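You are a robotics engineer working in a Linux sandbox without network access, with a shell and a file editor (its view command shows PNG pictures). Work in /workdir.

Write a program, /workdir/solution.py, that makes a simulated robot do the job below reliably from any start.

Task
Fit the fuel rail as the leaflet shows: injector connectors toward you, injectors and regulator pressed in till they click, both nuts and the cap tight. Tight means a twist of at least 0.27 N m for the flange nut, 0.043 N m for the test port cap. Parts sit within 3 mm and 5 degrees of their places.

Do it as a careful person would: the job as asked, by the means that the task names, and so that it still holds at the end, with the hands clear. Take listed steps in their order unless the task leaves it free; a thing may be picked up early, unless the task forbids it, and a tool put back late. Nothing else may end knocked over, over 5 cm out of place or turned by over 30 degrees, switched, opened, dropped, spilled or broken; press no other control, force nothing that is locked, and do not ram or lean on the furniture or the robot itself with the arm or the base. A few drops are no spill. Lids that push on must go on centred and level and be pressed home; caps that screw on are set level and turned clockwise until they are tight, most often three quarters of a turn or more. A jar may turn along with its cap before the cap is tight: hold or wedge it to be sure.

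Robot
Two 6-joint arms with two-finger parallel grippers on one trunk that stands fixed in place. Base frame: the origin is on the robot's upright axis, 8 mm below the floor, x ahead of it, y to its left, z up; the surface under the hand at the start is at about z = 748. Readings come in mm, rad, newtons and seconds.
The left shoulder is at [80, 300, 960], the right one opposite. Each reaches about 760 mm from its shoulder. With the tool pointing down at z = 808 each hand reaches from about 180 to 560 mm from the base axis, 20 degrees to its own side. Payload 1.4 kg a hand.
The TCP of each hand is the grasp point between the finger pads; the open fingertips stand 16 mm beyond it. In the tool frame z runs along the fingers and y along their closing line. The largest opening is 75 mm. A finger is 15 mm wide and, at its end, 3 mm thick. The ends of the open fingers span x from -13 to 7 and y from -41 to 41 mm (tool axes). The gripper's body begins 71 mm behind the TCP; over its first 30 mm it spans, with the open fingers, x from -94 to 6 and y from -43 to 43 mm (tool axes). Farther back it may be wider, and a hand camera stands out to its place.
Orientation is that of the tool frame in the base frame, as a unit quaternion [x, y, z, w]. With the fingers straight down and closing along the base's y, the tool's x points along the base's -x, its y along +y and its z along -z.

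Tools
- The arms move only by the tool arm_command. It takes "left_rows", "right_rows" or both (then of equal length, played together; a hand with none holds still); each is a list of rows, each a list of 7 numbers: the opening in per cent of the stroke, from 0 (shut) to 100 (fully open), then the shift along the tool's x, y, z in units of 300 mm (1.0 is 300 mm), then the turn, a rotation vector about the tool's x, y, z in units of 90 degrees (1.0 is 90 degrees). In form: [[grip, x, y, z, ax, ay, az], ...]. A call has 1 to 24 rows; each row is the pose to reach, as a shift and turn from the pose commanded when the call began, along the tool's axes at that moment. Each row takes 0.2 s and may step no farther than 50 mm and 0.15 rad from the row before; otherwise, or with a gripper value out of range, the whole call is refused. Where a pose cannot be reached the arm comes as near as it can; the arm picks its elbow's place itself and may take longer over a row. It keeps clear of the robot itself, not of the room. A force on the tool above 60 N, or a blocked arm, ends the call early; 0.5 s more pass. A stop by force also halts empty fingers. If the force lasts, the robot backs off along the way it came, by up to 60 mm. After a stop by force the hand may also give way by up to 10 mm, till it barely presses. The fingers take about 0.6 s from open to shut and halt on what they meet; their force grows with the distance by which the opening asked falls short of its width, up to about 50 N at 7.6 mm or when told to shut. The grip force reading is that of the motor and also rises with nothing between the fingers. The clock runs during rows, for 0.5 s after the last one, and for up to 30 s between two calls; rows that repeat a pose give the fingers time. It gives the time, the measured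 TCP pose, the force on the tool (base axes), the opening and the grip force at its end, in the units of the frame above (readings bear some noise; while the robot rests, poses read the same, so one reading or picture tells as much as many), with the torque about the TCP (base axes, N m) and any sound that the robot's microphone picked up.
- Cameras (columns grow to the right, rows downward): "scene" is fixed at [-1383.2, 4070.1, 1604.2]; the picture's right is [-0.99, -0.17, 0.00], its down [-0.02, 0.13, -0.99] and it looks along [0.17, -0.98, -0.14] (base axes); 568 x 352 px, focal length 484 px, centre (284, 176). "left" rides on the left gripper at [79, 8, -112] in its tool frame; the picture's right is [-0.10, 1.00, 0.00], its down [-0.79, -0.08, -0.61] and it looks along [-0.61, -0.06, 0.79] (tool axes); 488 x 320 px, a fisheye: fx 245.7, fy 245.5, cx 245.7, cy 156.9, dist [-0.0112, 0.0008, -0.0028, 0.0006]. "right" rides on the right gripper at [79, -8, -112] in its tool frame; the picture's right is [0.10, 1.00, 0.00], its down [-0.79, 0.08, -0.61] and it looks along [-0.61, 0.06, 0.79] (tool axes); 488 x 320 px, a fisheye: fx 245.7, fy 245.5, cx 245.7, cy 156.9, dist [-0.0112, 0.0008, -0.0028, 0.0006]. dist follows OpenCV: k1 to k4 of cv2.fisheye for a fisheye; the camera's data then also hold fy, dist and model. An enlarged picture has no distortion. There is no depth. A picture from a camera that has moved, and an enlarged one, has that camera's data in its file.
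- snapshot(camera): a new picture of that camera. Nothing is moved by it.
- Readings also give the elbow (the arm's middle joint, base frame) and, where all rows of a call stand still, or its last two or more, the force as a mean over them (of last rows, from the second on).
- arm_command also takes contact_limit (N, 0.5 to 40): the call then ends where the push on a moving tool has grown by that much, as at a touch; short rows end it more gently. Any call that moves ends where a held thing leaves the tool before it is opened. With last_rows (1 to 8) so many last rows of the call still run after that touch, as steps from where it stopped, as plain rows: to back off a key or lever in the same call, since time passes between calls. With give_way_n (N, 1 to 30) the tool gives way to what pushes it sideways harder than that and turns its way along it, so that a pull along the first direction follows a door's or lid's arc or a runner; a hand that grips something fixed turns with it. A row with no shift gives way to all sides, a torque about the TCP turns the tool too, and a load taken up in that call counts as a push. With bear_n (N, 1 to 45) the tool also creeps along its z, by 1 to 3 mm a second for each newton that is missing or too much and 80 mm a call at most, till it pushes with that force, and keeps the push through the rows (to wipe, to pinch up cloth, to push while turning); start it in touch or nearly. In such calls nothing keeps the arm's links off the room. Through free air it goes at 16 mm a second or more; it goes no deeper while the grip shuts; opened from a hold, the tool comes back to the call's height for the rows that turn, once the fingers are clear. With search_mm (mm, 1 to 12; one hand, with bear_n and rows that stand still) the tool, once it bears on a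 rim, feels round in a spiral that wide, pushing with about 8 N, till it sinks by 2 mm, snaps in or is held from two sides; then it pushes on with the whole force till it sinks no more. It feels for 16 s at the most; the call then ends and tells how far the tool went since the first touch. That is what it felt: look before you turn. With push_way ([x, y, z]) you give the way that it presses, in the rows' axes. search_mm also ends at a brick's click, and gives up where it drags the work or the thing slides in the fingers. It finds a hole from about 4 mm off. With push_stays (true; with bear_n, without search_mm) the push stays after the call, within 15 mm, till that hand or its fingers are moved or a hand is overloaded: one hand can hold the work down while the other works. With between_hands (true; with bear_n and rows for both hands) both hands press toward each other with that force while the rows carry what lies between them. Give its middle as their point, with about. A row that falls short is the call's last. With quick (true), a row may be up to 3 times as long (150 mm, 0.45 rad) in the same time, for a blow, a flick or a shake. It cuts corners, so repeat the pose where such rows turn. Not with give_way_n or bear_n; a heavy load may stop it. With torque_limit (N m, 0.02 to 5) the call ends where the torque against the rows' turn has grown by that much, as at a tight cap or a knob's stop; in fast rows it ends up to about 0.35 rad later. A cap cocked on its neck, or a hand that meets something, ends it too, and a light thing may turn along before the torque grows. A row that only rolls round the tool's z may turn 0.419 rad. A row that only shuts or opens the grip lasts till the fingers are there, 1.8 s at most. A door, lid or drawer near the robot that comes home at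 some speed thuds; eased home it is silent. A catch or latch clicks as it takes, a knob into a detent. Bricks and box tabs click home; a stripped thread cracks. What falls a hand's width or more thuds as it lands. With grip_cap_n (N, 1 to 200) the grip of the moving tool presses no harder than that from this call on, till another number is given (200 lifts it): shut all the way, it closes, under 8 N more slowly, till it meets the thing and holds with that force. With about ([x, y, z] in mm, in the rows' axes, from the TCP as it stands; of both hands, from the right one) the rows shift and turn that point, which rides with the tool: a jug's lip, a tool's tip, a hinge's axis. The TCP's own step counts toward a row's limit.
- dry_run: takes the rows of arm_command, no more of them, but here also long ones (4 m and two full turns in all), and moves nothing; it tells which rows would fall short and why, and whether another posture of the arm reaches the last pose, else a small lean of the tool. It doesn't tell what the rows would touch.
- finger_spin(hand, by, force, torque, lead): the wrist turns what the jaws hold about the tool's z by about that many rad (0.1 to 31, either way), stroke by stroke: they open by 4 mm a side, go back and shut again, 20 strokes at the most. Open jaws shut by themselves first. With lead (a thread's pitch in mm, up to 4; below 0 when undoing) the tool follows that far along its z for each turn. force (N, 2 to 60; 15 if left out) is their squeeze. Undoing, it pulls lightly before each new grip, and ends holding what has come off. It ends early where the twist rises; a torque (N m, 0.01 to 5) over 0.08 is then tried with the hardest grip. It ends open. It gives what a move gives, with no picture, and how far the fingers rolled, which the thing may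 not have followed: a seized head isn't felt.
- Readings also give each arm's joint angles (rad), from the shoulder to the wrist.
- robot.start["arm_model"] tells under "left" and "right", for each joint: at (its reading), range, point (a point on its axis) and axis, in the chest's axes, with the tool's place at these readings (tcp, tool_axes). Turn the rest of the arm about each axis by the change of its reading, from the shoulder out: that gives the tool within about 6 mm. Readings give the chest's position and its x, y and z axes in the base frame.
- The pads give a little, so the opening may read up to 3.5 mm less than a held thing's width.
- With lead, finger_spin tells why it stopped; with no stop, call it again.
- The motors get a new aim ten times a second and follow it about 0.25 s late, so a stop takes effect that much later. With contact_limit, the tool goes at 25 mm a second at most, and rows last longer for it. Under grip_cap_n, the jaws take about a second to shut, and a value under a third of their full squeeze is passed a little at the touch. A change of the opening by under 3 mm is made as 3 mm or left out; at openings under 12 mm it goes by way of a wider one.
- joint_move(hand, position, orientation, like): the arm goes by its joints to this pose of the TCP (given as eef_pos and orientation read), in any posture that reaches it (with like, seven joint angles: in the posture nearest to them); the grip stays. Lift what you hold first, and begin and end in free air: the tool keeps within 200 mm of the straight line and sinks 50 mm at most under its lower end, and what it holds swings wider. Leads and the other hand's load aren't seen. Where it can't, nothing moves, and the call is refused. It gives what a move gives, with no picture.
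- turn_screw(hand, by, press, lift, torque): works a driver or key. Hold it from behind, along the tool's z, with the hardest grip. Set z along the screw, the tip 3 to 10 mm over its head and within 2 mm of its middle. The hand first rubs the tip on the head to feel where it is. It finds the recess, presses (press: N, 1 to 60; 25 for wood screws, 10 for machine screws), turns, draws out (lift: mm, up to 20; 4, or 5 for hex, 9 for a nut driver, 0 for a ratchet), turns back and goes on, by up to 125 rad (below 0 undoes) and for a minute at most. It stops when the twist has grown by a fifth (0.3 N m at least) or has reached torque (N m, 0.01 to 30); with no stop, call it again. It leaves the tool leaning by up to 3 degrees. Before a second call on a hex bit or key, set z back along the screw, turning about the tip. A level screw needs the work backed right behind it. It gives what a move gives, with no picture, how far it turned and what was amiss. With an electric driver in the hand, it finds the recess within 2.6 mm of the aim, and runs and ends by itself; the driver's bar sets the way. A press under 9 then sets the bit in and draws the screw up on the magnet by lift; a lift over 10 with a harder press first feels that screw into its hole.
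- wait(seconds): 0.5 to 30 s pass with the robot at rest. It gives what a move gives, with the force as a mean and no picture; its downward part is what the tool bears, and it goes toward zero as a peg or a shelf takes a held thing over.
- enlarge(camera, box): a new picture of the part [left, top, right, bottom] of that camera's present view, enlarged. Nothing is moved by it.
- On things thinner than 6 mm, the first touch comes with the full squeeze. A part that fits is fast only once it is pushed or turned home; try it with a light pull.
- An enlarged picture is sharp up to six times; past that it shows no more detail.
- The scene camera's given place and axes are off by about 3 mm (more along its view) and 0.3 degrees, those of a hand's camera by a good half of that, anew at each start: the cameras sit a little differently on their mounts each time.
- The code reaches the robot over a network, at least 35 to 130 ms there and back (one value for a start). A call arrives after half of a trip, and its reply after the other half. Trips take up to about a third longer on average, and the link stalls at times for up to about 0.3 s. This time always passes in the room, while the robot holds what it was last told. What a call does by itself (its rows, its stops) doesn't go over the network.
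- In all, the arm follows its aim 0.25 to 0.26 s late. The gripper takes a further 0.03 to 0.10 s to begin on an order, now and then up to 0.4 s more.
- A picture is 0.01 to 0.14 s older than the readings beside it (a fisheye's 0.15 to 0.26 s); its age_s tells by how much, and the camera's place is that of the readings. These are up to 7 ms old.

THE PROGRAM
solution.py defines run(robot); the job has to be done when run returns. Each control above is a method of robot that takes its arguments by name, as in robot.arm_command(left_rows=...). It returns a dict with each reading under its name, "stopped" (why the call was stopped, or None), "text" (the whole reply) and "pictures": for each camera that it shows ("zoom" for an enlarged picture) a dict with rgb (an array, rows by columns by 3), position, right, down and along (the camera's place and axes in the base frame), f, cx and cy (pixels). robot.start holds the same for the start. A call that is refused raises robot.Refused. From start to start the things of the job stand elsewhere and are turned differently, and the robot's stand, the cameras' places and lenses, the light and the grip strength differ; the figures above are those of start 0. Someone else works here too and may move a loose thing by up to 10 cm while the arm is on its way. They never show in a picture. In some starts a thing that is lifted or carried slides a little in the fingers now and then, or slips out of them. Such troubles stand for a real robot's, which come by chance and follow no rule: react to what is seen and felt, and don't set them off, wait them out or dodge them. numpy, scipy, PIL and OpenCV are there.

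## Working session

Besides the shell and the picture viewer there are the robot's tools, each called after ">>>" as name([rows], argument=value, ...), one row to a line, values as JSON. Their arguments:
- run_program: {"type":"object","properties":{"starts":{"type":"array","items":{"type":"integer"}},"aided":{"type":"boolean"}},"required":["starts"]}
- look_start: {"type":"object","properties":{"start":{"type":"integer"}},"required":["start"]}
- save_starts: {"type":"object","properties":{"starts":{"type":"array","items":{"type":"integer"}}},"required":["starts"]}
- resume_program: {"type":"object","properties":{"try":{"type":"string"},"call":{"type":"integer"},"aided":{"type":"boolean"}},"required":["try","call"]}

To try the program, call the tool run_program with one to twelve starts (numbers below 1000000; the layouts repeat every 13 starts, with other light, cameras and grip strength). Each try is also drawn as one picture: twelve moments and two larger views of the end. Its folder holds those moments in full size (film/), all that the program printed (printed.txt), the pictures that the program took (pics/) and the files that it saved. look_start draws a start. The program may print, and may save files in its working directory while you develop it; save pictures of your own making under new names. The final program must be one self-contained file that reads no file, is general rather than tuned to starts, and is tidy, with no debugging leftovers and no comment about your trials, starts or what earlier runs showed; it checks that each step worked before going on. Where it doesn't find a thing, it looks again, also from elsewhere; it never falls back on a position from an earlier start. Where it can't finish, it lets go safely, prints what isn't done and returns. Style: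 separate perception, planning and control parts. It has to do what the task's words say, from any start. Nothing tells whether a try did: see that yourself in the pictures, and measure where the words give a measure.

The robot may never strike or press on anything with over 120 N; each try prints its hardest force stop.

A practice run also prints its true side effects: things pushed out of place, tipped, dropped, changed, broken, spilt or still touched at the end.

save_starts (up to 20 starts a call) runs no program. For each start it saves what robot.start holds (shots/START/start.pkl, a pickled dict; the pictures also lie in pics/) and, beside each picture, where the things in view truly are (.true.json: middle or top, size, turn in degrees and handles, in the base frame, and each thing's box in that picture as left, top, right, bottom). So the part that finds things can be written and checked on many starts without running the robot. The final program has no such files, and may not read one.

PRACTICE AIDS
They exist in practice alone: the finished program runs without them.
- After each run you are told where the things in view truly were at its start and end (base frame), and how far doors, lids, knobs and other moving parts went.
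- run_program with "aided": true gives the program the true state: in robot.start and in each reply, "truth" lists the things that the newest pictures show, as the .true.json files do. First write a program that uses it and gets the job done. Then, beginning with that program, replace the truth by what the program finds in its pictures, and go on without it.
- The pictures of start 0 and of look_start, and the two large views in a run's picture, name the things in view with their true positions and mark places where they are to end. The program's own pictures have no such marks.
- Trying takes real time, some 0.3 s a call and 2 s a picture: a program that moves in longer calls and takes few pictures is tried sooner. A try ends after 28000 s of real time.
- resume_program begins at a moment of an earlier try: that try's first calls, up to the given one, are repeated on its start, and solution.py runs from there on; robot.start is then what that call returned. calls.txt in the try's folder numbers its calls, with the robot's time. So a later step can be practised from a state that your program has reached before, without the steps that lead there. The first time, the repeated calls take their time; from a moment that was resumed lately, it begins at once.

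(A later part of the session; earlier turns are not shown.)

```bash
cd /workdir; wc src/*; cat src/i_control.py
```

```text
   232   1029   8082 src/a_geometry.py
   217   1253  10095 src/b_shape.py
   311   2028  14791 src/c_things.py
   287   1749  15358 src/d_vision.py
   129    779   6901 src/e_calibration.py
   290   1958  16843 src/f_search.py
   237   1551  12901 src/g_planning.py
   507   3615  28972 src/h_grasping.py
   243   1363  12360 src/i_control.py
   247   1422  13540 src/j_survey.py
   544   3264  29804 src/k_handling.py
   247   1279  12317 src/l_job.py
  3491  21290 181964 total
# =============================================================================
# Control
# =============================================================================

WEIGHTS = {'seal': 0, 'injector': 0.7, 'spacer': 0, 'rail': 3.5, 'nut': 0, 'cap': 0, 'regulator': 0.9, 'driver': 0.9}


class Setback(Exception):
    """A step didn't work; the job looks again and tries once more."""


class LostGrip(Setback):
    """What the fingers held has left them."""


class NoGrip(Setback):
    """No hand can take a part as it lies."""


def eased(total):
    """Progress from 0 to 1 after each row, for a way of total full-speed rows."""
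    count = 1
    while True:
        rows = np.arange(count)
        speeds = np.minimum(np.minimum(0.45 * (rows + 1), 0.1 * 2.0 ** np.minimum(rows[::-1], 5)), 1)
        if speeds.sum() >= total:
            return np.cumsum(speeds) / speeds.sum()
        count += 1


def settling(rows):
    """The rows with the last one repeated, for the arm to come to rest."""
    return np.vstack([rows, rows[-1]])


class Arm:
    """Moves one arm to true poses in spite of its soft joints and their friction.

    Each joint trails its command by a dead band, on the side given by its last motion;
    the command leads by as much.  The upright joint also has play that its reading doesn't show.
    Rows count from the robot's last command, which isn't told: a Kalman filter keeps track of it,
    and of how far the joints droop in the present posture.
    """

    DEAD_BAND = np.array([0.06, 0.29, 0.14, 0.48, 0.45, 0.48]) * DEG
    PLAY = np.array([0.16, 0, 0, 0, 0, 0]) * DEG
    REVERSALS = np.array([[0.1], [0.35]]) * DEG    # travel after which a joint is led, and surely trails
    DROOP = np.array([0.03, 0.07, 0.07, 0.15, 0.3, 0.2]) * DEG
    READING_NOISE = np.r_[[0.0005] * 6, [0.15] * 3, [0.0008] * 3]

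    def __init__(self, robot, side):
        self.robot, self.side, self.kinematics = robot, side, Kinematics(side)
        self.lens, self.column = robot.start['pictures'][side], None
        self._read(robot.start)
        camera = pose(self.lens['position'], rotation(rotation_vector(
            np.column_stack([self.lens[axis] for axis in ('right', 'down', 'along')]))))
        self.model = ArmModel(self.kinematics, self.q, inverse(self.kinematics.forward(self.q)) @ camera)
        self.asked, self.load = FULL_OPENING, None
        self._lose_command()

    def _lose_command(self):
        self.command, self.doubt = self.kinematics.forward(self.reading), block_diag(spread(4, 1), np.diag(self.DROOP ** 2))
        self.pushing, self.droop = np.zeros(6), np.zeros(6)
        self.relax()

    def relax(self):
        """Lets the next rows begin from where the arm is, with no push."""
        self.intended, self.called, self.ways = self.q, self.q, np.zeros((2, 6))

    def follow(self, share):
        """Lets the next push count from that share of the way by which the hand has given."""
        self.intended = self.intended + share * (self.q - self.intended)

    def _read(self, reply):
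        side, sign = self.side, self.kinematics.sign
        angles = reply[side + '_joint angles']
        q = np.array([-sign * angles[0], angles[1], angles[3] - np.pi / 2, angles[4],
                      sign * (angles[5] - np.pi / 2), -sign * angles[6]])
        read = pose(reply[side + '_eef_pos'], Rotation.from_quat(reply[side + '_orientation']).as_matrix())
        system = np.vstack([np.eye(6), self.kinematics.jacobian(q)]) / self.READING_NOISE[:, None]
        misses = np.r_[np.zeros(6), difference(read, self.kinematics.forward(q))] / self.READING_NOISE
        self.reading = q + np.linalg.lstsq(system, misses, rcond=None)[0]
        self.q = np.clip(self.reading if self.column is None else self.column,
                         self.reading - self.PLAY, self.reading + self.PLAY)
        self.column = self.q[0]
        self.width = reply[side + '_width']
        self.force = np.array(reply.get(side + '_mean force', reply[side + '_force']))
        self.torque = np.array(reply[side + '_wrist_torque'])

    @property
    def tool(self):
        return self.model.tool(self.q)

    @property
    def intended_tool(self):
        return self.model.tool(self.intended)

    @property
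    def camera(self):
        return self.model.camera(self.q)

    @property
    def hand(self):
        return Thing('hand', hand_shape(round(self.width)), self.tool)

    @property
    def held(self):
        """The part in the hand, where it is now."""
        return self.load.part.at(self.tool @ self.load.frame)

    def shortfall(self, point=ORIGIN):
        """From where a point of the tool is to where it was meant to be."""
        return carry(self.intended_tool, point) - carry(self.tool, point)

    def preload(self, q, wrench, point):
        """By how much the joints must be led for a point of the tool to push (N) and twist (N mm) so."""
        jacobian = lever(axes_of(self.model.tool(q)) @ point) @ self.kinematics.jacobian(q + self.model.offsets)
        return wrench @ jacobian / self.kinematics.STIFFNESS

    def _lead(self, q, preload):
        """The pose to command so that the joints go on to q."""
        ways = np.clip(self.ways + (q - self.intended) / self.REVERSALS, -1, 1)
        if ways[0, 0] * self.ways[0, 0] < 0:
            self.column = self.intended[0] + self.q[0] - self.called[0]
        self.ways, self.intended, self.pushing = ways, q, preload
        return self.kinematics.forward(q + ways[0] * (self.DEAD_BAND + self.PLAY) + preload + self.droop)

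    def _send(self, commands, openings, options):
        steps = inverse(self.command) @ commands
        rows = np.column_stack([100 * openings / FULL_OPENING, place_of(steps) / 300,
                                rotation_vector(axes_of(steps)) / (np.pi / 2)])
        try:
            reply = self.robot.arm_command(**{self.side + '_rows': rows.round(7).tolist()}, **options)
        except self.robot.Refused as refusal:
            self.relax()
            raise Setback(f'the {self.side} arm refused: {refusal}') from refusal
        self._read(reply)
        carried = block_diag(lever(place_of(commands[-1]) - place_of(self.command)), np.eye(6))
        self.command, self.asked = commands[-1], openings[-1]
        self.doubt = carried @ self.doubt @ carried.T + block_diag(spread(0.1, 0.03), np.diag(self.DROOP ** 2) / 16)
        if self.load and 'snap' in reply['text']:
            self.load.snapped = True
        if reply['stopped'] or 'out of reach' in reply['text']:
            self._lose_command()
            why = reply['stopped'] or 'out of reach'
            raise (LostGrip if 'left the tool' in why else Setback)(f'the {self.side} arm was stopped: {why}')

    def _track_command(self):
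        """Corrects the believed command by where the free arm has come to rest."""
        to_joints = np.linalg.inv(self.kinematics.jacobian(self.reading))
        noise = (to_joints @ spread(0.46, 0.134) @ to_joints.T
                 + np.diag((0.06 * DEG) ** 2 + (self.DEAD_BAND * (1 - np.abs(self.ways[1]))) ** 2))
        effect = np.hstack([to_joints, -np.eye(6)])
        gain = self.doubt @ effect.T @ np.linalg.inv(effect @ self.doubt @ effect.T + noise)
        step = gain @ (self.reading - self.intended - self.ways[0] * self.PLAY)
        self.command, self.droop = nudged(self.command, step[:6]), self.droop + step[6:]
        self.doubt = self.doubt - gain @ effect @ self.doubt

    def guess_droop(self, q):
        """Begins anew with the droop, from the weight of the load in that posture."""
        weight = self.load and WEIGHTS[self.load.part.kind] * self.load.part.scale ** 3
        self.droop = self.preload(q, np.r_[weight * Z, ORIGIN], self.load.middle) if weight else np.zeros(6)
        self.doubt = block_diag(self.doubt[:6, :6], np.diag(self.DROOP ** 2) + np.outer(self.droop, self.droop) / 6)

    def play(self, path, openings=None, preloads=0.0, free=True, **options):
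        """Runs through rows of joint readings, with the fingers' openings and the joints' preloads.

        free tells that the hand ends without touching anything.
        """
        openings = np.broadcast_to(self.asked if openings is None else openings, len(path))
        preloads = np.broadcast_to(preloads, np.shape(path))
        ramp = np.linspace(self.pushing, preloads[0], int(travel_length(self.pushing, preloads[0]) / 4) + 2)[1:-1]
        path, preloads = np.vstack([self.intended] * len(ramp) + [path]), np.vstack([ramp, preloads])
        openings = np.r_[[self.asked] * len(ramp), openings]
        for rows in np.array_split(np.arange(len(path)), -(-len(path) // 24)):
            self.called = self.intended
            self._send(np.array([self._lead(path[row], preloads[row]) for row in rows]), openings[rows], options)
        if free:
            self._track_command()

    def _paced(self, path, pace):
        """Rows along a finely sampled path, of at most pace mm or its equal in turning."""
        steps = difference(*(self.kinematics.forward(part) for part in (path[1:], path[:-1])))
        cost = np.maximum(length(steps[:, :3]), 340 * length(steps[:, 3:])) / pace
        progress = np.r_[0, np.cumsum(cost + 1e-9)]
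        marks = eased(progress[-1]) * progress[-1]
        return np.column_stack([np.interp(marks, progress, joint) for joint in path.T])

    def travel(self, route, opening=None, pace=33.0):
        """Goes by the joints through free air; the fingers take the opening halfway."""
        self.relax()
        self.guess_droop(route[-1])
        legs = [self._paced(np.linspace(a, b, 30), pace) for a, b in zip([self.intended, *route], route)]
        rows = np.vstack(legs + [route[-1]])
        arriving = travel_length(rows, route[-1]) < 1.5 * travel_length(rows, self.intended) + 1e-6
        self.play(rows, np.where(arriving, self.asked if opening is None else opening, self.asked))

    def rows(self, tools, pace):
        path, margin = self.model.solve(tools)
        if margin[1:].min() < min(0.012, margin[0]):
            raise Setback(f'the {self.side} arm cannot reach there')
        return self._paced(path, pace)

    def line(self, goal, pace=8.0, point=ORIGIN):
        """Rows that take a point of the tool on a straight line to where it is at the goal pose."""
        start = self.intended_tool @ pose(point)
        steps = np.linspace(0, 1, 16)[:, None] * difference(goal @ pose(point), start)
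        return self.rows(nudged(start, steps) @ pose(-point), pace)

    def glide(self, goal, opening=None, pace=8.0, point=ORIGIN, free=True):
        self.relax()
        rows = self.line(goal, pace, point)
        self.play(settling(rows), opening, free=free)

    def push(self, forces, point):
        """Pushes by a point of the tool with one force after the other, from where the tool is meant to be."""
        wrenches = np.pad([*forces, forces[-1]], ((0, 0), (0, 3)))
        self.play([self.intended] * len(wrenches), None, self.preload(self.intended, wrenches, point), free=False)

    def grip(self, opening, **options):
        self._send(np.array([self.command] * 3), np.full(3, float(opening)), options)

    def shut(self, squeeze, width):
        """Shuts the fingers with a squeeze in N; gently shut, they need a second call to come within the width."""
        self.grip(0, grip_cap_n=squeeze)
        if self.width > width:
            self.grip(0)

    def blank_picture(self, data):
        return Picture(data, self.camera, self.hand)

    def look(self, points=None, margin=6.0):
        """A picture of all that the camera sees, or one enlarged on the points with a margin in mm."""
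        if points is None:
            return self.blank_picture(self.robot.snapshot(camera=self.side)['pictures'][self.side])
        view = self.blank_picture(self.lens)
        pixels = np.clip(view.project(points), 0, view.size)
        low, high = pixels.min(axis=0), pixels.max(axis=0)
        half = (high - low) / 2 + margin * view.focal / length(points - view.eye).min()
        half = np.minimum(np.maximum(half.max(), 38), view.size / 2)
        middle = np.clip((low + high) / 2, half, view.size - half)
        box = [int(round(value)) for value in (*(middle - half), *(middle + half))]
        return self.blank_picture(self.robot.enlarge(camera=self.side, box=box)['pictures']['zoom'])
```

```bash
cd /workdir; cat src/k_handling.py | head -420
```

```text
SQUEEZE = {'seal': 200, 'injector': 200, 'spacer': 35, 'rail': 200, 'nut': 35, 'cap': 12, 'regulator': 200,
           'driver': 200}
CLICKING = ('injector', 'regulator')
SEAL_PINCH, MOST_SAG = 1.5, 66.0
LEADS, THREAD_LENGTHS = {'nut': 1.25, 'cap': 0.8}, {'nut': 8.8, 'cap': 2.4}
TWISTS = {'nut': 1.5 * 0.27, 'cap': 2 * 0.043}
CRANK_SQUEEZES = {'nut': (8, 200), 'cap': (14, 20)}    # to run down and to tighten


class Load:
    """A part in a hand: its pose in the tool frame, its width there, and whether it cannot swivel."""

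    def __init__(self, part, frame, width, firm):
        self.part, self.frame, self.width, self.firm = part, frame, width, firm
        self.setbacks, self.snapped = 0, False

    @property
    def middle(self):
        return self.part.at(self.frame).middle


class Observer(Station):
    """Measures things in close pictures."""

    @staticmethod
    def outline(thing):
        """Points that frame a thing for an enlarged picture."""
        balls = thing.balls()
        return (balls[:, None, :3] + balls[:, None, 3:] * np.vstack([np.eye(3), -np.eye(3)])).reshape(-1, 3)

    def see(self, thing, pictures, focus, doubt):
        """The pose of a thing, held or not, in close pictures; None if it doesn't show there."""
        guess, others = thing, self.world.solids(thing)
        for arm in self.arms.values():
            if arm.load and arm.load.part is thing:
                guess, others = arm.held, others + [arm.hand]
            elif arm.load:
                others = self.world.solids(thing, arm.load.part) + [arm.hand, arm.held]
        fit = measure(guess, pictures, focus, doubt, others)
        if fit.match < 0.66:
            wider = measure(guess, pictures, focus, 9 * doubt, others, restarts=20)
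            dbg('   wider %.2f %.2f' % (fit.match, wider.match))  #dev
            fit = wider if wider.match > fit.match + 0.1 else fit
        dbg('   see', 'held' if guess is not thing else '', thing.kind, 'm %.2f n %d' % (fit.match, fit.count), carry(fit.thing.frame @ inverse(guess.frame), focus) - focus, difference(fit.thing.frame, guess.frame)[3:] / DEG)  #dev
        for picture in pictures: note('measure', picture=picture, thing=guess, fit=fit.thing, others=others, focus=focus, doubt=doubt, match=fit.match, held=guess is not thing)  #dev
        least = 0.35 if thing.kind == 'seal' and guess is not thing else 0.52
        return fit.thing.frame if likeness(fit, pictures, others) > least and fit.count > 20 else None

    def register(self, arm, thing, pictures, focus, doubt, most=np.inf):
        """Corrects where the arm and its pictures are believed to be, from a known thing in them.

        Returns the pose of the thing as it is seen to be turned about the focus.
        """
        frame = self.see(thing, pictures, focus, doubt)
        shift = None if frame is None else focus - carry(frame @ inverse(thing.frame), focus)
        if shift is None or length(shift) > most:
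            raise Setback(f'the {thing.kind} is not where it was')
        arm.model.local = arm.model.local + shift
        for picture in pictures:
            picture.repose(thing.frame @ inverse(frame) @ picture.camera)
        return shifted(frame, shift)

    def anchor(self, arm, part, spot):
        """With the arm registered to a loose part: corrects the places of both by the big things near a spot."""
        def shift_both(shift):
            part.frame, arm.model.local = shifted(part.frame, shift), arm.model.local + shift

        if length(arm.model.local) > 7:
            shift_both(-arm.model.local)
        near = [thing for thing in self.world.solids(part) if thing.size.max() > 200 and thing.distance(spot[None])[0] < 45
                and thing.place[2] + thing.size[2] > part.middle[2] - 1]
        for thing in near:
            frame = self.see(thing, [arm.look(spot[None], 100)], spot, spread(3, 0.3))
            shift = ORIGIN if frame is None else carry(frame @ inverse(thing.frame), spot) - spot
            if thing is near[0]:
                shift_both(-shift)
            else:
                thing.frame = shifted(thing.frame, shift * [1, 1, 0])
        shift_both(self.world.rested(part).place - part.place)

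    def check_load(self, arm, pictures, shift, turn_deg, spin_deg):
        """Finds how the part sits in the hand."""
        part = arm.load.part
        doubt = spread((shift, 0.25, shift), (turn_deg / 3, turn_deg, turn_deg / 3), axes_of(arm.tool))
        doubt += spread(0, (0, 0, spin_deg * (part.kind in ('injector', 'nut'))), axes_of(arm.held.frame))
        if part.kind == 'seal' and len(pictures) == 1:
            doubt = spread((shift, shift, 0.1), 0.5, axes_of(pictures[0].camera))
        frame = self.see(part, pictures, carry(arm.tool, PAD_MIDDLE), doubt)
        if frame is None and arm.width > 5 and part.kind not in LONG:
            fit, merit = pose_part(part.kind, arm.held.middle, pictures, part.scale, self.world.solids(part))
            dbg('   in hand anew %.2f' % merit)  #dev
            frame = fit.thing.frame if merit > 0.6 else None
        if frame is None and part.kind != 'seal':
            raise Setback(f'the {part.kind} is not in the hand as it was taken')
        if frame is None or part.at(frame).distance(carry(arm.tool, [FRONT_CORNER, BACK_CORNER, PAD_DEEP])).min() > 3.5:
            raise LostGrip(f'the {part.kind} is no longer between the fingers')
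        arm.load.frame = inverse(arm.tool) @ frame

    def range_load(self, arm, pictures):
        """Corrects the arm along its own line of sight by where its load shows in pictures from aside."""
        held = arm.held
        doubt = spread((0.4, 0.4, 3), 0.4, swing(Z, unit(held.middle - place_of(arm.camera))))
        fit = measure(held, pictures, held.middle, doubt, self.world.solids(arm.load.part) + [arm.hand], restarts=6)
        dbg('   ranged m %.2f n %d' % (fit.match, fit.count), fit.thing.middle - held.middle)  #dev
        if fit.match > 0.5 and fit.count > 20:
            arm.model.local = arm.model.local + fit.thing.middle - held.middle

    def review(self, arm, part, host, doubt):
        """Measures, against its host, how a part sits that the arm has just let go of."""
        pictures = [arm.look(np.vstack([self.outline(part), part.place + ring_points(18, [-18, 0], 6)]), 5)]
        wide = [arm.look(part.place[None], 85)] if part.kind == 'nut' else []
        self.register(arm, host, pictures + wide, part.place, spread(0.8, 0.25))
        frame = self.see(part, pictures, part.place, doubt)
        if frame is None:
            raise Setback(f'the {part.kind} is not where it was put')
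        part.frame = frame

    def view_part(self, part, earlier=()):
        top = self.outline(part)[:, 2].max() + 2
        return self.view(part.middle * [1, 1, 0] + ring_points(0.2 * part.size.max(), [top], 6), (220, 280, 340), earlier)

    def register_host(self, arm, berth):
        self.register(arm, berth.host, [arm.look(berth.mouth[None], 85)], berth.mouth, spread(2.5, 0.3))

    def find_anew(self, part, *spots):
        """Looks for a part at the spots, then round about; it is struck off if it isn't found."""
        self.world.things.remove(part)
        found = next(filter(None, (self.inspect(part.kind, spot) for spot in spots)), None) or self.seek(part.kind, part.middle)
        if found:
            part.frame = found.frame
            self.world.things.append(part)

    def relocate(self, part):
        """Makes sure that a part is where it is believed to be, or else finds out where it has got to."""
        try:
            arm = self.view_part(part)
            part.frame = self.register(arm, part, [arm.look(self.outline(part), 20)], part.middle, spread(4, 4))
            self.anchor(arm, part, part.middle)
        except Setback:
            self.find_anew(part, *[part.middle] * (part.kind not in LONG))

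    def mouths(self, arm, berth):
        """The points at which the load will meet its host."""
        if arm.load.part.kind == 'rail':
            return self.world.manifold.point([(STUD_X, y, STUD_TOP) for y in STUD_Y])
        return berth.mouth[None]

    def post_viewers(self, arm, berth):
        """The arms whose cameras see the load over its berth; the free one is brought to look from aside."""
        mouths, viewers = self.mouths(arm, berth), []
        for viewer in (arm, self.other(arm)):
            try:
                if viewer is not arm:
                    points = np.vstack([mouth + ring_points(15, (1, 9), 5) for mouth in mouths])
                    self.view(points, (230, 300, 380, 470), [arm.camera], 0.4 * len(mouths), [viewer])
                self.register(viewer, berth.host, [viewer.look(mouths, 85)], berth.mouth, spread(2.5, 0.3))
                viewers.append(viewer)
            except Setback as setback:
                dbg('  no view', viewer.side, setback)  #dev
                continue
        return viewers

    def sight(self, arm, berth, viewers, spin_deg=2):
        """Finds where the load is against the mouth of its berth."""
        mouths, seen = self.mouths(arm, berth), []
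        scenes = [np.vstack([self.outline(arm.held), berth.mouth + ring_points(20, [-20, 0], 6)])]
        scenes += [mouth + ring_points(30, [-45, 5], 6) for mouth in mouths if len(mouths) > 1]
        for viewer in viewers:
            pictures = [viewer.look(scene, 4) for scene in scenes[:1 if viewer is arm else None]]
            with suppress(Setback):
                self.register(viewer, berth.host, pictures, berth.mouth, spread(0.6, 0.2), 3.5)
                seen += pictures
        if not seen:
            raise Setback(f'the place of the {arm.load.part.kind} is not to be seen')
        squeezed = arm.load.part.kind == 'seal' and len(seen) == 2
        self.check_load(arm, seen[:1] if squeezed else seen, 1.5, 3, spin_deg)
        if squeezed:
            self.range_load(arm, seen[1:])
        dbg('  sight', arm.held.place - berth.mouth, truly(arm.robot, arm.load.part.kind, arm.held.middle))  #dev


class Handler(Observer):
    """Takes parts up and sets them down, guided by the hands' cameras."""

    def __init__(self, robot):
        super().__init__(robot)
        self.clicked, self.slips, self.setbacks = set(), Counter(), Counter()

    def go_to(self, arm, tool, opening=FULL_OPENING):
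        q, margin = arm.model.solve(shifted(tool, arm.model.local))
        if margin < 0.02:
            raise Setback(f'the {arm.side} arm cannot reach there')
        self.go(arm, q, opening)

    @staticmethod
    def home_in(arm, goal, point=ORIGIN, tolerance=1.2):
        for _ in range(3):
            arm.glide(goal, point=point)
            if length(arm.shortfall(point)) < tolerance:
                break

    def plan(self, part, goals, arm=None):
        """The first hop of the best way for a part, which the arm may be holding, to one of the berths."""
        held = arm and (arm.side, inverse(arm.load.frame), arm.load.width, arm.load.firm)
        cost, hops = plan_hops(self.world, self.calibration.models, part, goals, held)
        dbg(' plan', part.kind, '%.2f' % cost, desc(part, hops))  #dev
        if not hops:
            raise NoGrip(f'there is no way to bring the {part.kind} to its place')
        return hops[0]

    def has_room(self, arm, part, hop):
        tool = part.frame @ hop.take_grip
        q, margins = arm.model.solve(np.stack([tool, opened(tool, (hop.take_opening - hop.width) / 2)]))
        balls = arm_balls(arm.model, q, hand_balls([hop.width, hop.take_opening]))
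        dbg('  room %.1f' % self.world.clearance(balls, self.world.without(part), 9).min(), margins.min(), arm.model.local)  #dev
        return margins.min() > 0.02 and self.world.clearance(balls, self.world.without(part), 3).min() > -0.8

    def grasp(self, part, hop):
        """Shuts a hand on the part and returns its arm; None if the part turns out to lie so that there's no room."""
        arm, grip, width, opening = self.arms[hop.side], hop.take_grip, hop.width, hop.take_opening

        def goal(back):
            return opened(part.frame @ grip, (opening - width) / 2) @ pose(-back * Z)

        upright = axis_of(part.frame)[2] > 0.99 and part.kind not in ('injector', 'driver')
        turn = (0.3, 0.3, 6 if part.kind == 'nut' else 1) if upright else (2, 2, 3)
        self.go_to(arm, part.frame @ grip @ pose(-BACK_OFF * Z), opening)
        for back, slack in ((16, 4), (0, 1)):
            pinch = carry(part.frame @ grip, PAD_MIDDLE)
            part.frame = self.register(arm, part, [arm.look(self.outline(part), 2 + 2 * slack)], pinch, spread(slack, turn))
            if back:
                self.anchor(arm, part, pinch)
                if not self.has_room(arm, part, hop):
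                    return None
            self.home_in(arm, goal(back), tolerance=1.3 + back)
        if length(arm.shortfall()) > 4.5:
            raise Setback(f'the fingers meet something beside the {part.kind}')
        dbg('  at grip', arm.shortfall(), arm.force)  #dev
        arm.relax()
        rows = arm.line(arm.tool @ inverse(goal(0)) @ part.frame @ grip, 3)
        shut = width - SEAL_PINCH - 0.6 * min(self.slips[part], 4) if part.kind == 'seal' else 0
        arm.play(np.vstack([rows, rows[-1], rows[-1]]), np.r_[np.linspace(opening, width + 2, len(rows) + 1)[1:-1], [shut] * 3],
                 free=False, grip_cap_n=SQUEEZE[part.kind])
        if arm.width > width:
            arm.grip(shut)
        dbg('  gripped', arm.width, round(width, 1), arm.shortfall(), arm.force)  #dev
        askew = length(difference(grip, hop.held_grip)[3:])
        if not -5 < arm.width - width < 3 + 2 * (part.kind == 'nut') + 20 * askew:
            raise Setback(f'the {part.kind} is not between the fingers')
        miss = inverse(arm.tool) @ part.frame @ grip
        arm.load = Load(part, pose(-miss[1, 3] * Y) @ miss @ inverse(hop.held_grip), width, hop.firm)
        return arm

    def twist(self, arm, berth):
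        """Turns the load where it stands to its pose in the berth; False if the hand has no room for that."""
        viewers = self.post_viewers(arm, berth)
        for _ in range(4):
            self.sight(arm, berth, viewers, 6)
            goal = self.aim(arm, pose(arm.held.place, axes_of(berth.frame)))
            if length(difference(goal, arm.tool)[3:]) < 1.2 * DEG:
                break
            arm.relax()
            try:
                rows = arm.line(goal, 25, place_of(arm.load.frame))
            except Setback:
                return False
            if Router(self.world, arm.model, self.bystanders(arm), hand_balls(arm.width)).gaps(rows).min() < 1:
                return False
            arm.play(settling(rows), free=False)
            dbg('  twisted', len(rows), difference(arm.held.frame, berth.frame) * U6)  #dev
        return True

    def lift(self, arm, hop, goals):
        """Lifts the load; returns the hop, or another one if the part has shifted in the fingers."""
        arm.glide(shifted(arm.tool, 24 * Z), pace=5)
        self.check_load(arm, [arm.look(self.outline(arm.held))], 1.5, 3, 5)
        strayed = difference(inverse(arm.load.frame), hop.held_grip)
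        if hop.put_grip is None or length(strayed[:3]) > 4 or length(strayed[3:]) > 8 * DEG:
            return self.plan(arm.load.part, goals, arm)
        return hop

    def deliver(self, part, *goals):
        """Moves a part, by as many hops as it takes, until it is held in the mouth of one of the berths."""
        for _ in range(10):
            arm = self.holder()
            hop = self.plan(part, goals, arm)
            if arm:
                self.set_down(arm, hop)
            elif not (arm := self.grasp(part, hop)):
                continue
            elif part in self.clicked or not (part.kind in CLICKING and hop.berth.holds(part) and self.twist(arm, hop.berth)):
                hop = self.lift(arm, hop, goals)
                self.clicked.discard(part)
                self.set_down(arm, hop)
            if hop.berth in goals:
                return arm, hop
            self.leave(arm, hop)
        raise Setback(f'the {part.kind} cannot be taken as its place needs it')

    def leave(self, arm, hop):
        """Lowers the load into the hop's berth and lets go of it."""
        part, berth = arm.load.part, hop.berth
        self.lower(arm, berth, -1.5)
        self.let_go(arm, hop.put_opening)
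        if berth.host:
            part.frame = pose(place_of(berth.frame), axes_of(part.frame))
            self.review(arm, part, berth.host, spread((0.5, 0.5, 3), (2, 2, 8)))
        else:
            part.frame = self.world.rested(part).frame

    @staticmethod
    def aim(arm, goal, like=None):
        """The tool pose that has the load at the goal; a round part is turned about as in the like pose."""
        if arm.load.part.kind in ROUND:
            held = axes_of((arm.intended_tool if like is None else like) @ arm.load.frame)
            goal = pose(place_of(goal), swing(held[:, 2], axis_of(goal)) @ held)
        return goal @ inverse(arm.load.frame)

    def set_down(self, arm, hop):
        berth = hop.berth
        self.go_to(arm, shifted(self.aim(arm, berth.frame, berth.frame @ hop.put_grip), (berth.depth + HOVER) * Z))
        if berth.host:
            self.enter(arm, berth)
        else:
            arm.glide(self.aim(arm, shifted(berth.frame, 5 * Z)))

    def enter(self, arm, berth):
        """Brings the load, from above, some way into the mouth of a berth."""
        def move(height, pace):
            arm.glide(self.aim(arm, shifted(berth.frame, (berth.depth + height) * Z + aside)), None, pace,
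                      place_of(arm.load.frame), height > 0)
            dbg('  at', height, arm.held.place - berth.mouth, difference(arm.tool, self.aim(arm, berth.frame))[3:] / DEG, arm.force)  #dev
            return (berth.mouth - arm.held.place)[2]

        def astray():
            tips = carry(inverse(arm.tool), self.mouths(arm, berth))
            miss = carry(arm.tool, tips) - carry(self.aim(arm, berth.frame), tips)
            return length(miss[:, :2]).max() > 1.5 or axis_of(arm.held.frame)[2] < np.cos(1.5 * DEG)

        inside, aside = 0 if arm.load.part.kind in THREADED else min(7.0, berth.depth + 1), ORIGIN
        viewers = self.post_viewers(arm, berth)
        move(6, 8)
        for aside in np.vstack([ORIGIN, ORIGIN, ORIGIN, ring_points(1.3, [0], 4)]):
            self.sight(arm, berth, viewers)
            if astray():
                move(4, 5)
            if move(-3.5, 3) > min(1.5, inside - 3) and (inside < 5 or move(-inside, 3) > inside - 3.5):
                return
            arm.glide(shifted(arm.tool, 5 * Z), pace=4)
        raise Setback(f'the {arm.load.part.kind} does not go in')

    def lower(self, arm, berth, height):
        """Goes down until the load is at that height over its pose in the berth; where it sticks, it is wiggled.

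        The soft wrist turns friction from below into a push aside, which jams; so a force straight down leads the way.
        """
        tip, goal = place_of(arm.load.frame), shifted(arm.tool, (place_of(berth.frame) - arm.held.place + height)[2] * Z)
        for force in (2 * bool(berth.host), 4, 6, 8):
            arm.relax()
            if force > 4:
                self.wiggle(arm)
                arm.relax()
            rows = settling(arm.line(goal, 4))
            to_go = np.abs(arm.model.tool(rows)[:, 2, 3] - goal[2, 3])
            leads = np.minimum(force, to_go / arm.kinematics.sag(arm.q))
            arm.play(rows, None, np.outer(leads, arm.preload(arm.q, np.r_[-Z, ORIGIN], tip)), free=False)
            dbg('  lowered', arm.held.place - place_of(berth.frame), arm.force)  #dev
            if arm.shortfall(tip)[2] > height - 5 or not berth.host:
                return
        raise Setback(f'the {arm.load.part.kind} sticks on its way in')

    @staticmethod
    def bear_down(arm, point, forces, rock=False):
        """Pushes down by a point of the tool, harder and harder and at last rocking, unless its load snaps in."""
        forces = np.unique(np.minimum(forces, MOST_SAG / arm.kinematics.sag(arm.q)))
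        for push in [[-force * Z] for force in forces] + [ring_points(aside, [-forces[-1]], 12) for aside in (3, 7)] * rock:
            if not (arm.load and arm.load.snapped):
                arm.push(push, point)
                dbg('  press %.0f' % -push[0][2], difference(arm.tool @ pose(point), arm.intended_tool @ pose(point)) * U6, arm.force, arm.width)  #dev
                arm.follow(0.5 * rock)
        arm.push([ORIGIN], point)

    @staticmethod
    def wiggle(arm):
        """Pushes the load lightly down and toward all sides, so that it finds the middle of its hole."""
        arm.push([*ring_points(2.5, [-1.5, -3], 8), -6 * Z, -6 * Z, ORIGIN], place_of(arm.load.frame))

    def tamp(self, part, spot, opening, forces, bias=ORIGIN):
        """Presses on a spot of a part with the fingertips, biased square to their closing line; returns the arm."""
        options = [(*press_stance(self.world, arm.model, arm.q, spot, opening, self.world.without(part)), arm)
                   for arm in self.arms.values()]
        cost, tool, tip, arm = min(options, key=lambda option: option[0])
        if not np.isfinite(cost):
            raise Setback(f'no hand can press on the {part.kind}')
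        dbg(' tamp', arm.side, cost, tip, arm.kinematics.sag(arm.model.solve(tool)[0]))  #dev
        tool = shifted(tool, bias - dot(bias, axis_of(tool, 1)) * axis_of(tool, 1))
        self.go_to(arm, shifted(tool, 8 * Z) @ pose(-18 * Z), opening)
        self.register(arm, self.world.manifold, [arm.look(spot[None], 85)], spot, spread(2.5, 0.3))
        self.home_in(arm, shifted(tool, 7 * Z), tip, 2)
        with suppress(Setback):
            self.register(arm, self.world.manifold, [arm.look(spot[None], margin) for margin in (30, 85)], spot, spread(1, 0.25), 4)
        arm.glide(tool, pace=3, free=False)
        self.bear_down(arm, tip, forces)
        arm.glide(shifted(tool, 6 * Z) @ pose(-25 * Z))
        return arm

    def let_go(self, arm, opening):
        self.park(self.other(arm))
        arm.load.part.frame = arm.held.frame
        if arm.load.snapped and arm.load.part.kind in CLICKING:
            self.clicked.add(arm.load.part)
        gap, arm.load = (opening - arm.load.width) / 2, None
        arm.relax()
        rows = np.vstack([arm.intended, arm.line(opened(arm.tool, gap), 2)])
        arm.play(settling(rows), np.r_[np.linspace(arm.width + 4, opening, len(rows)), opening], free=False)
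        self.retreat(arm)

    def put_aside(self, arm):
        """Lays the load on a free spot, however it sits in the hand."""
        opening = arm.load.width + 12
```

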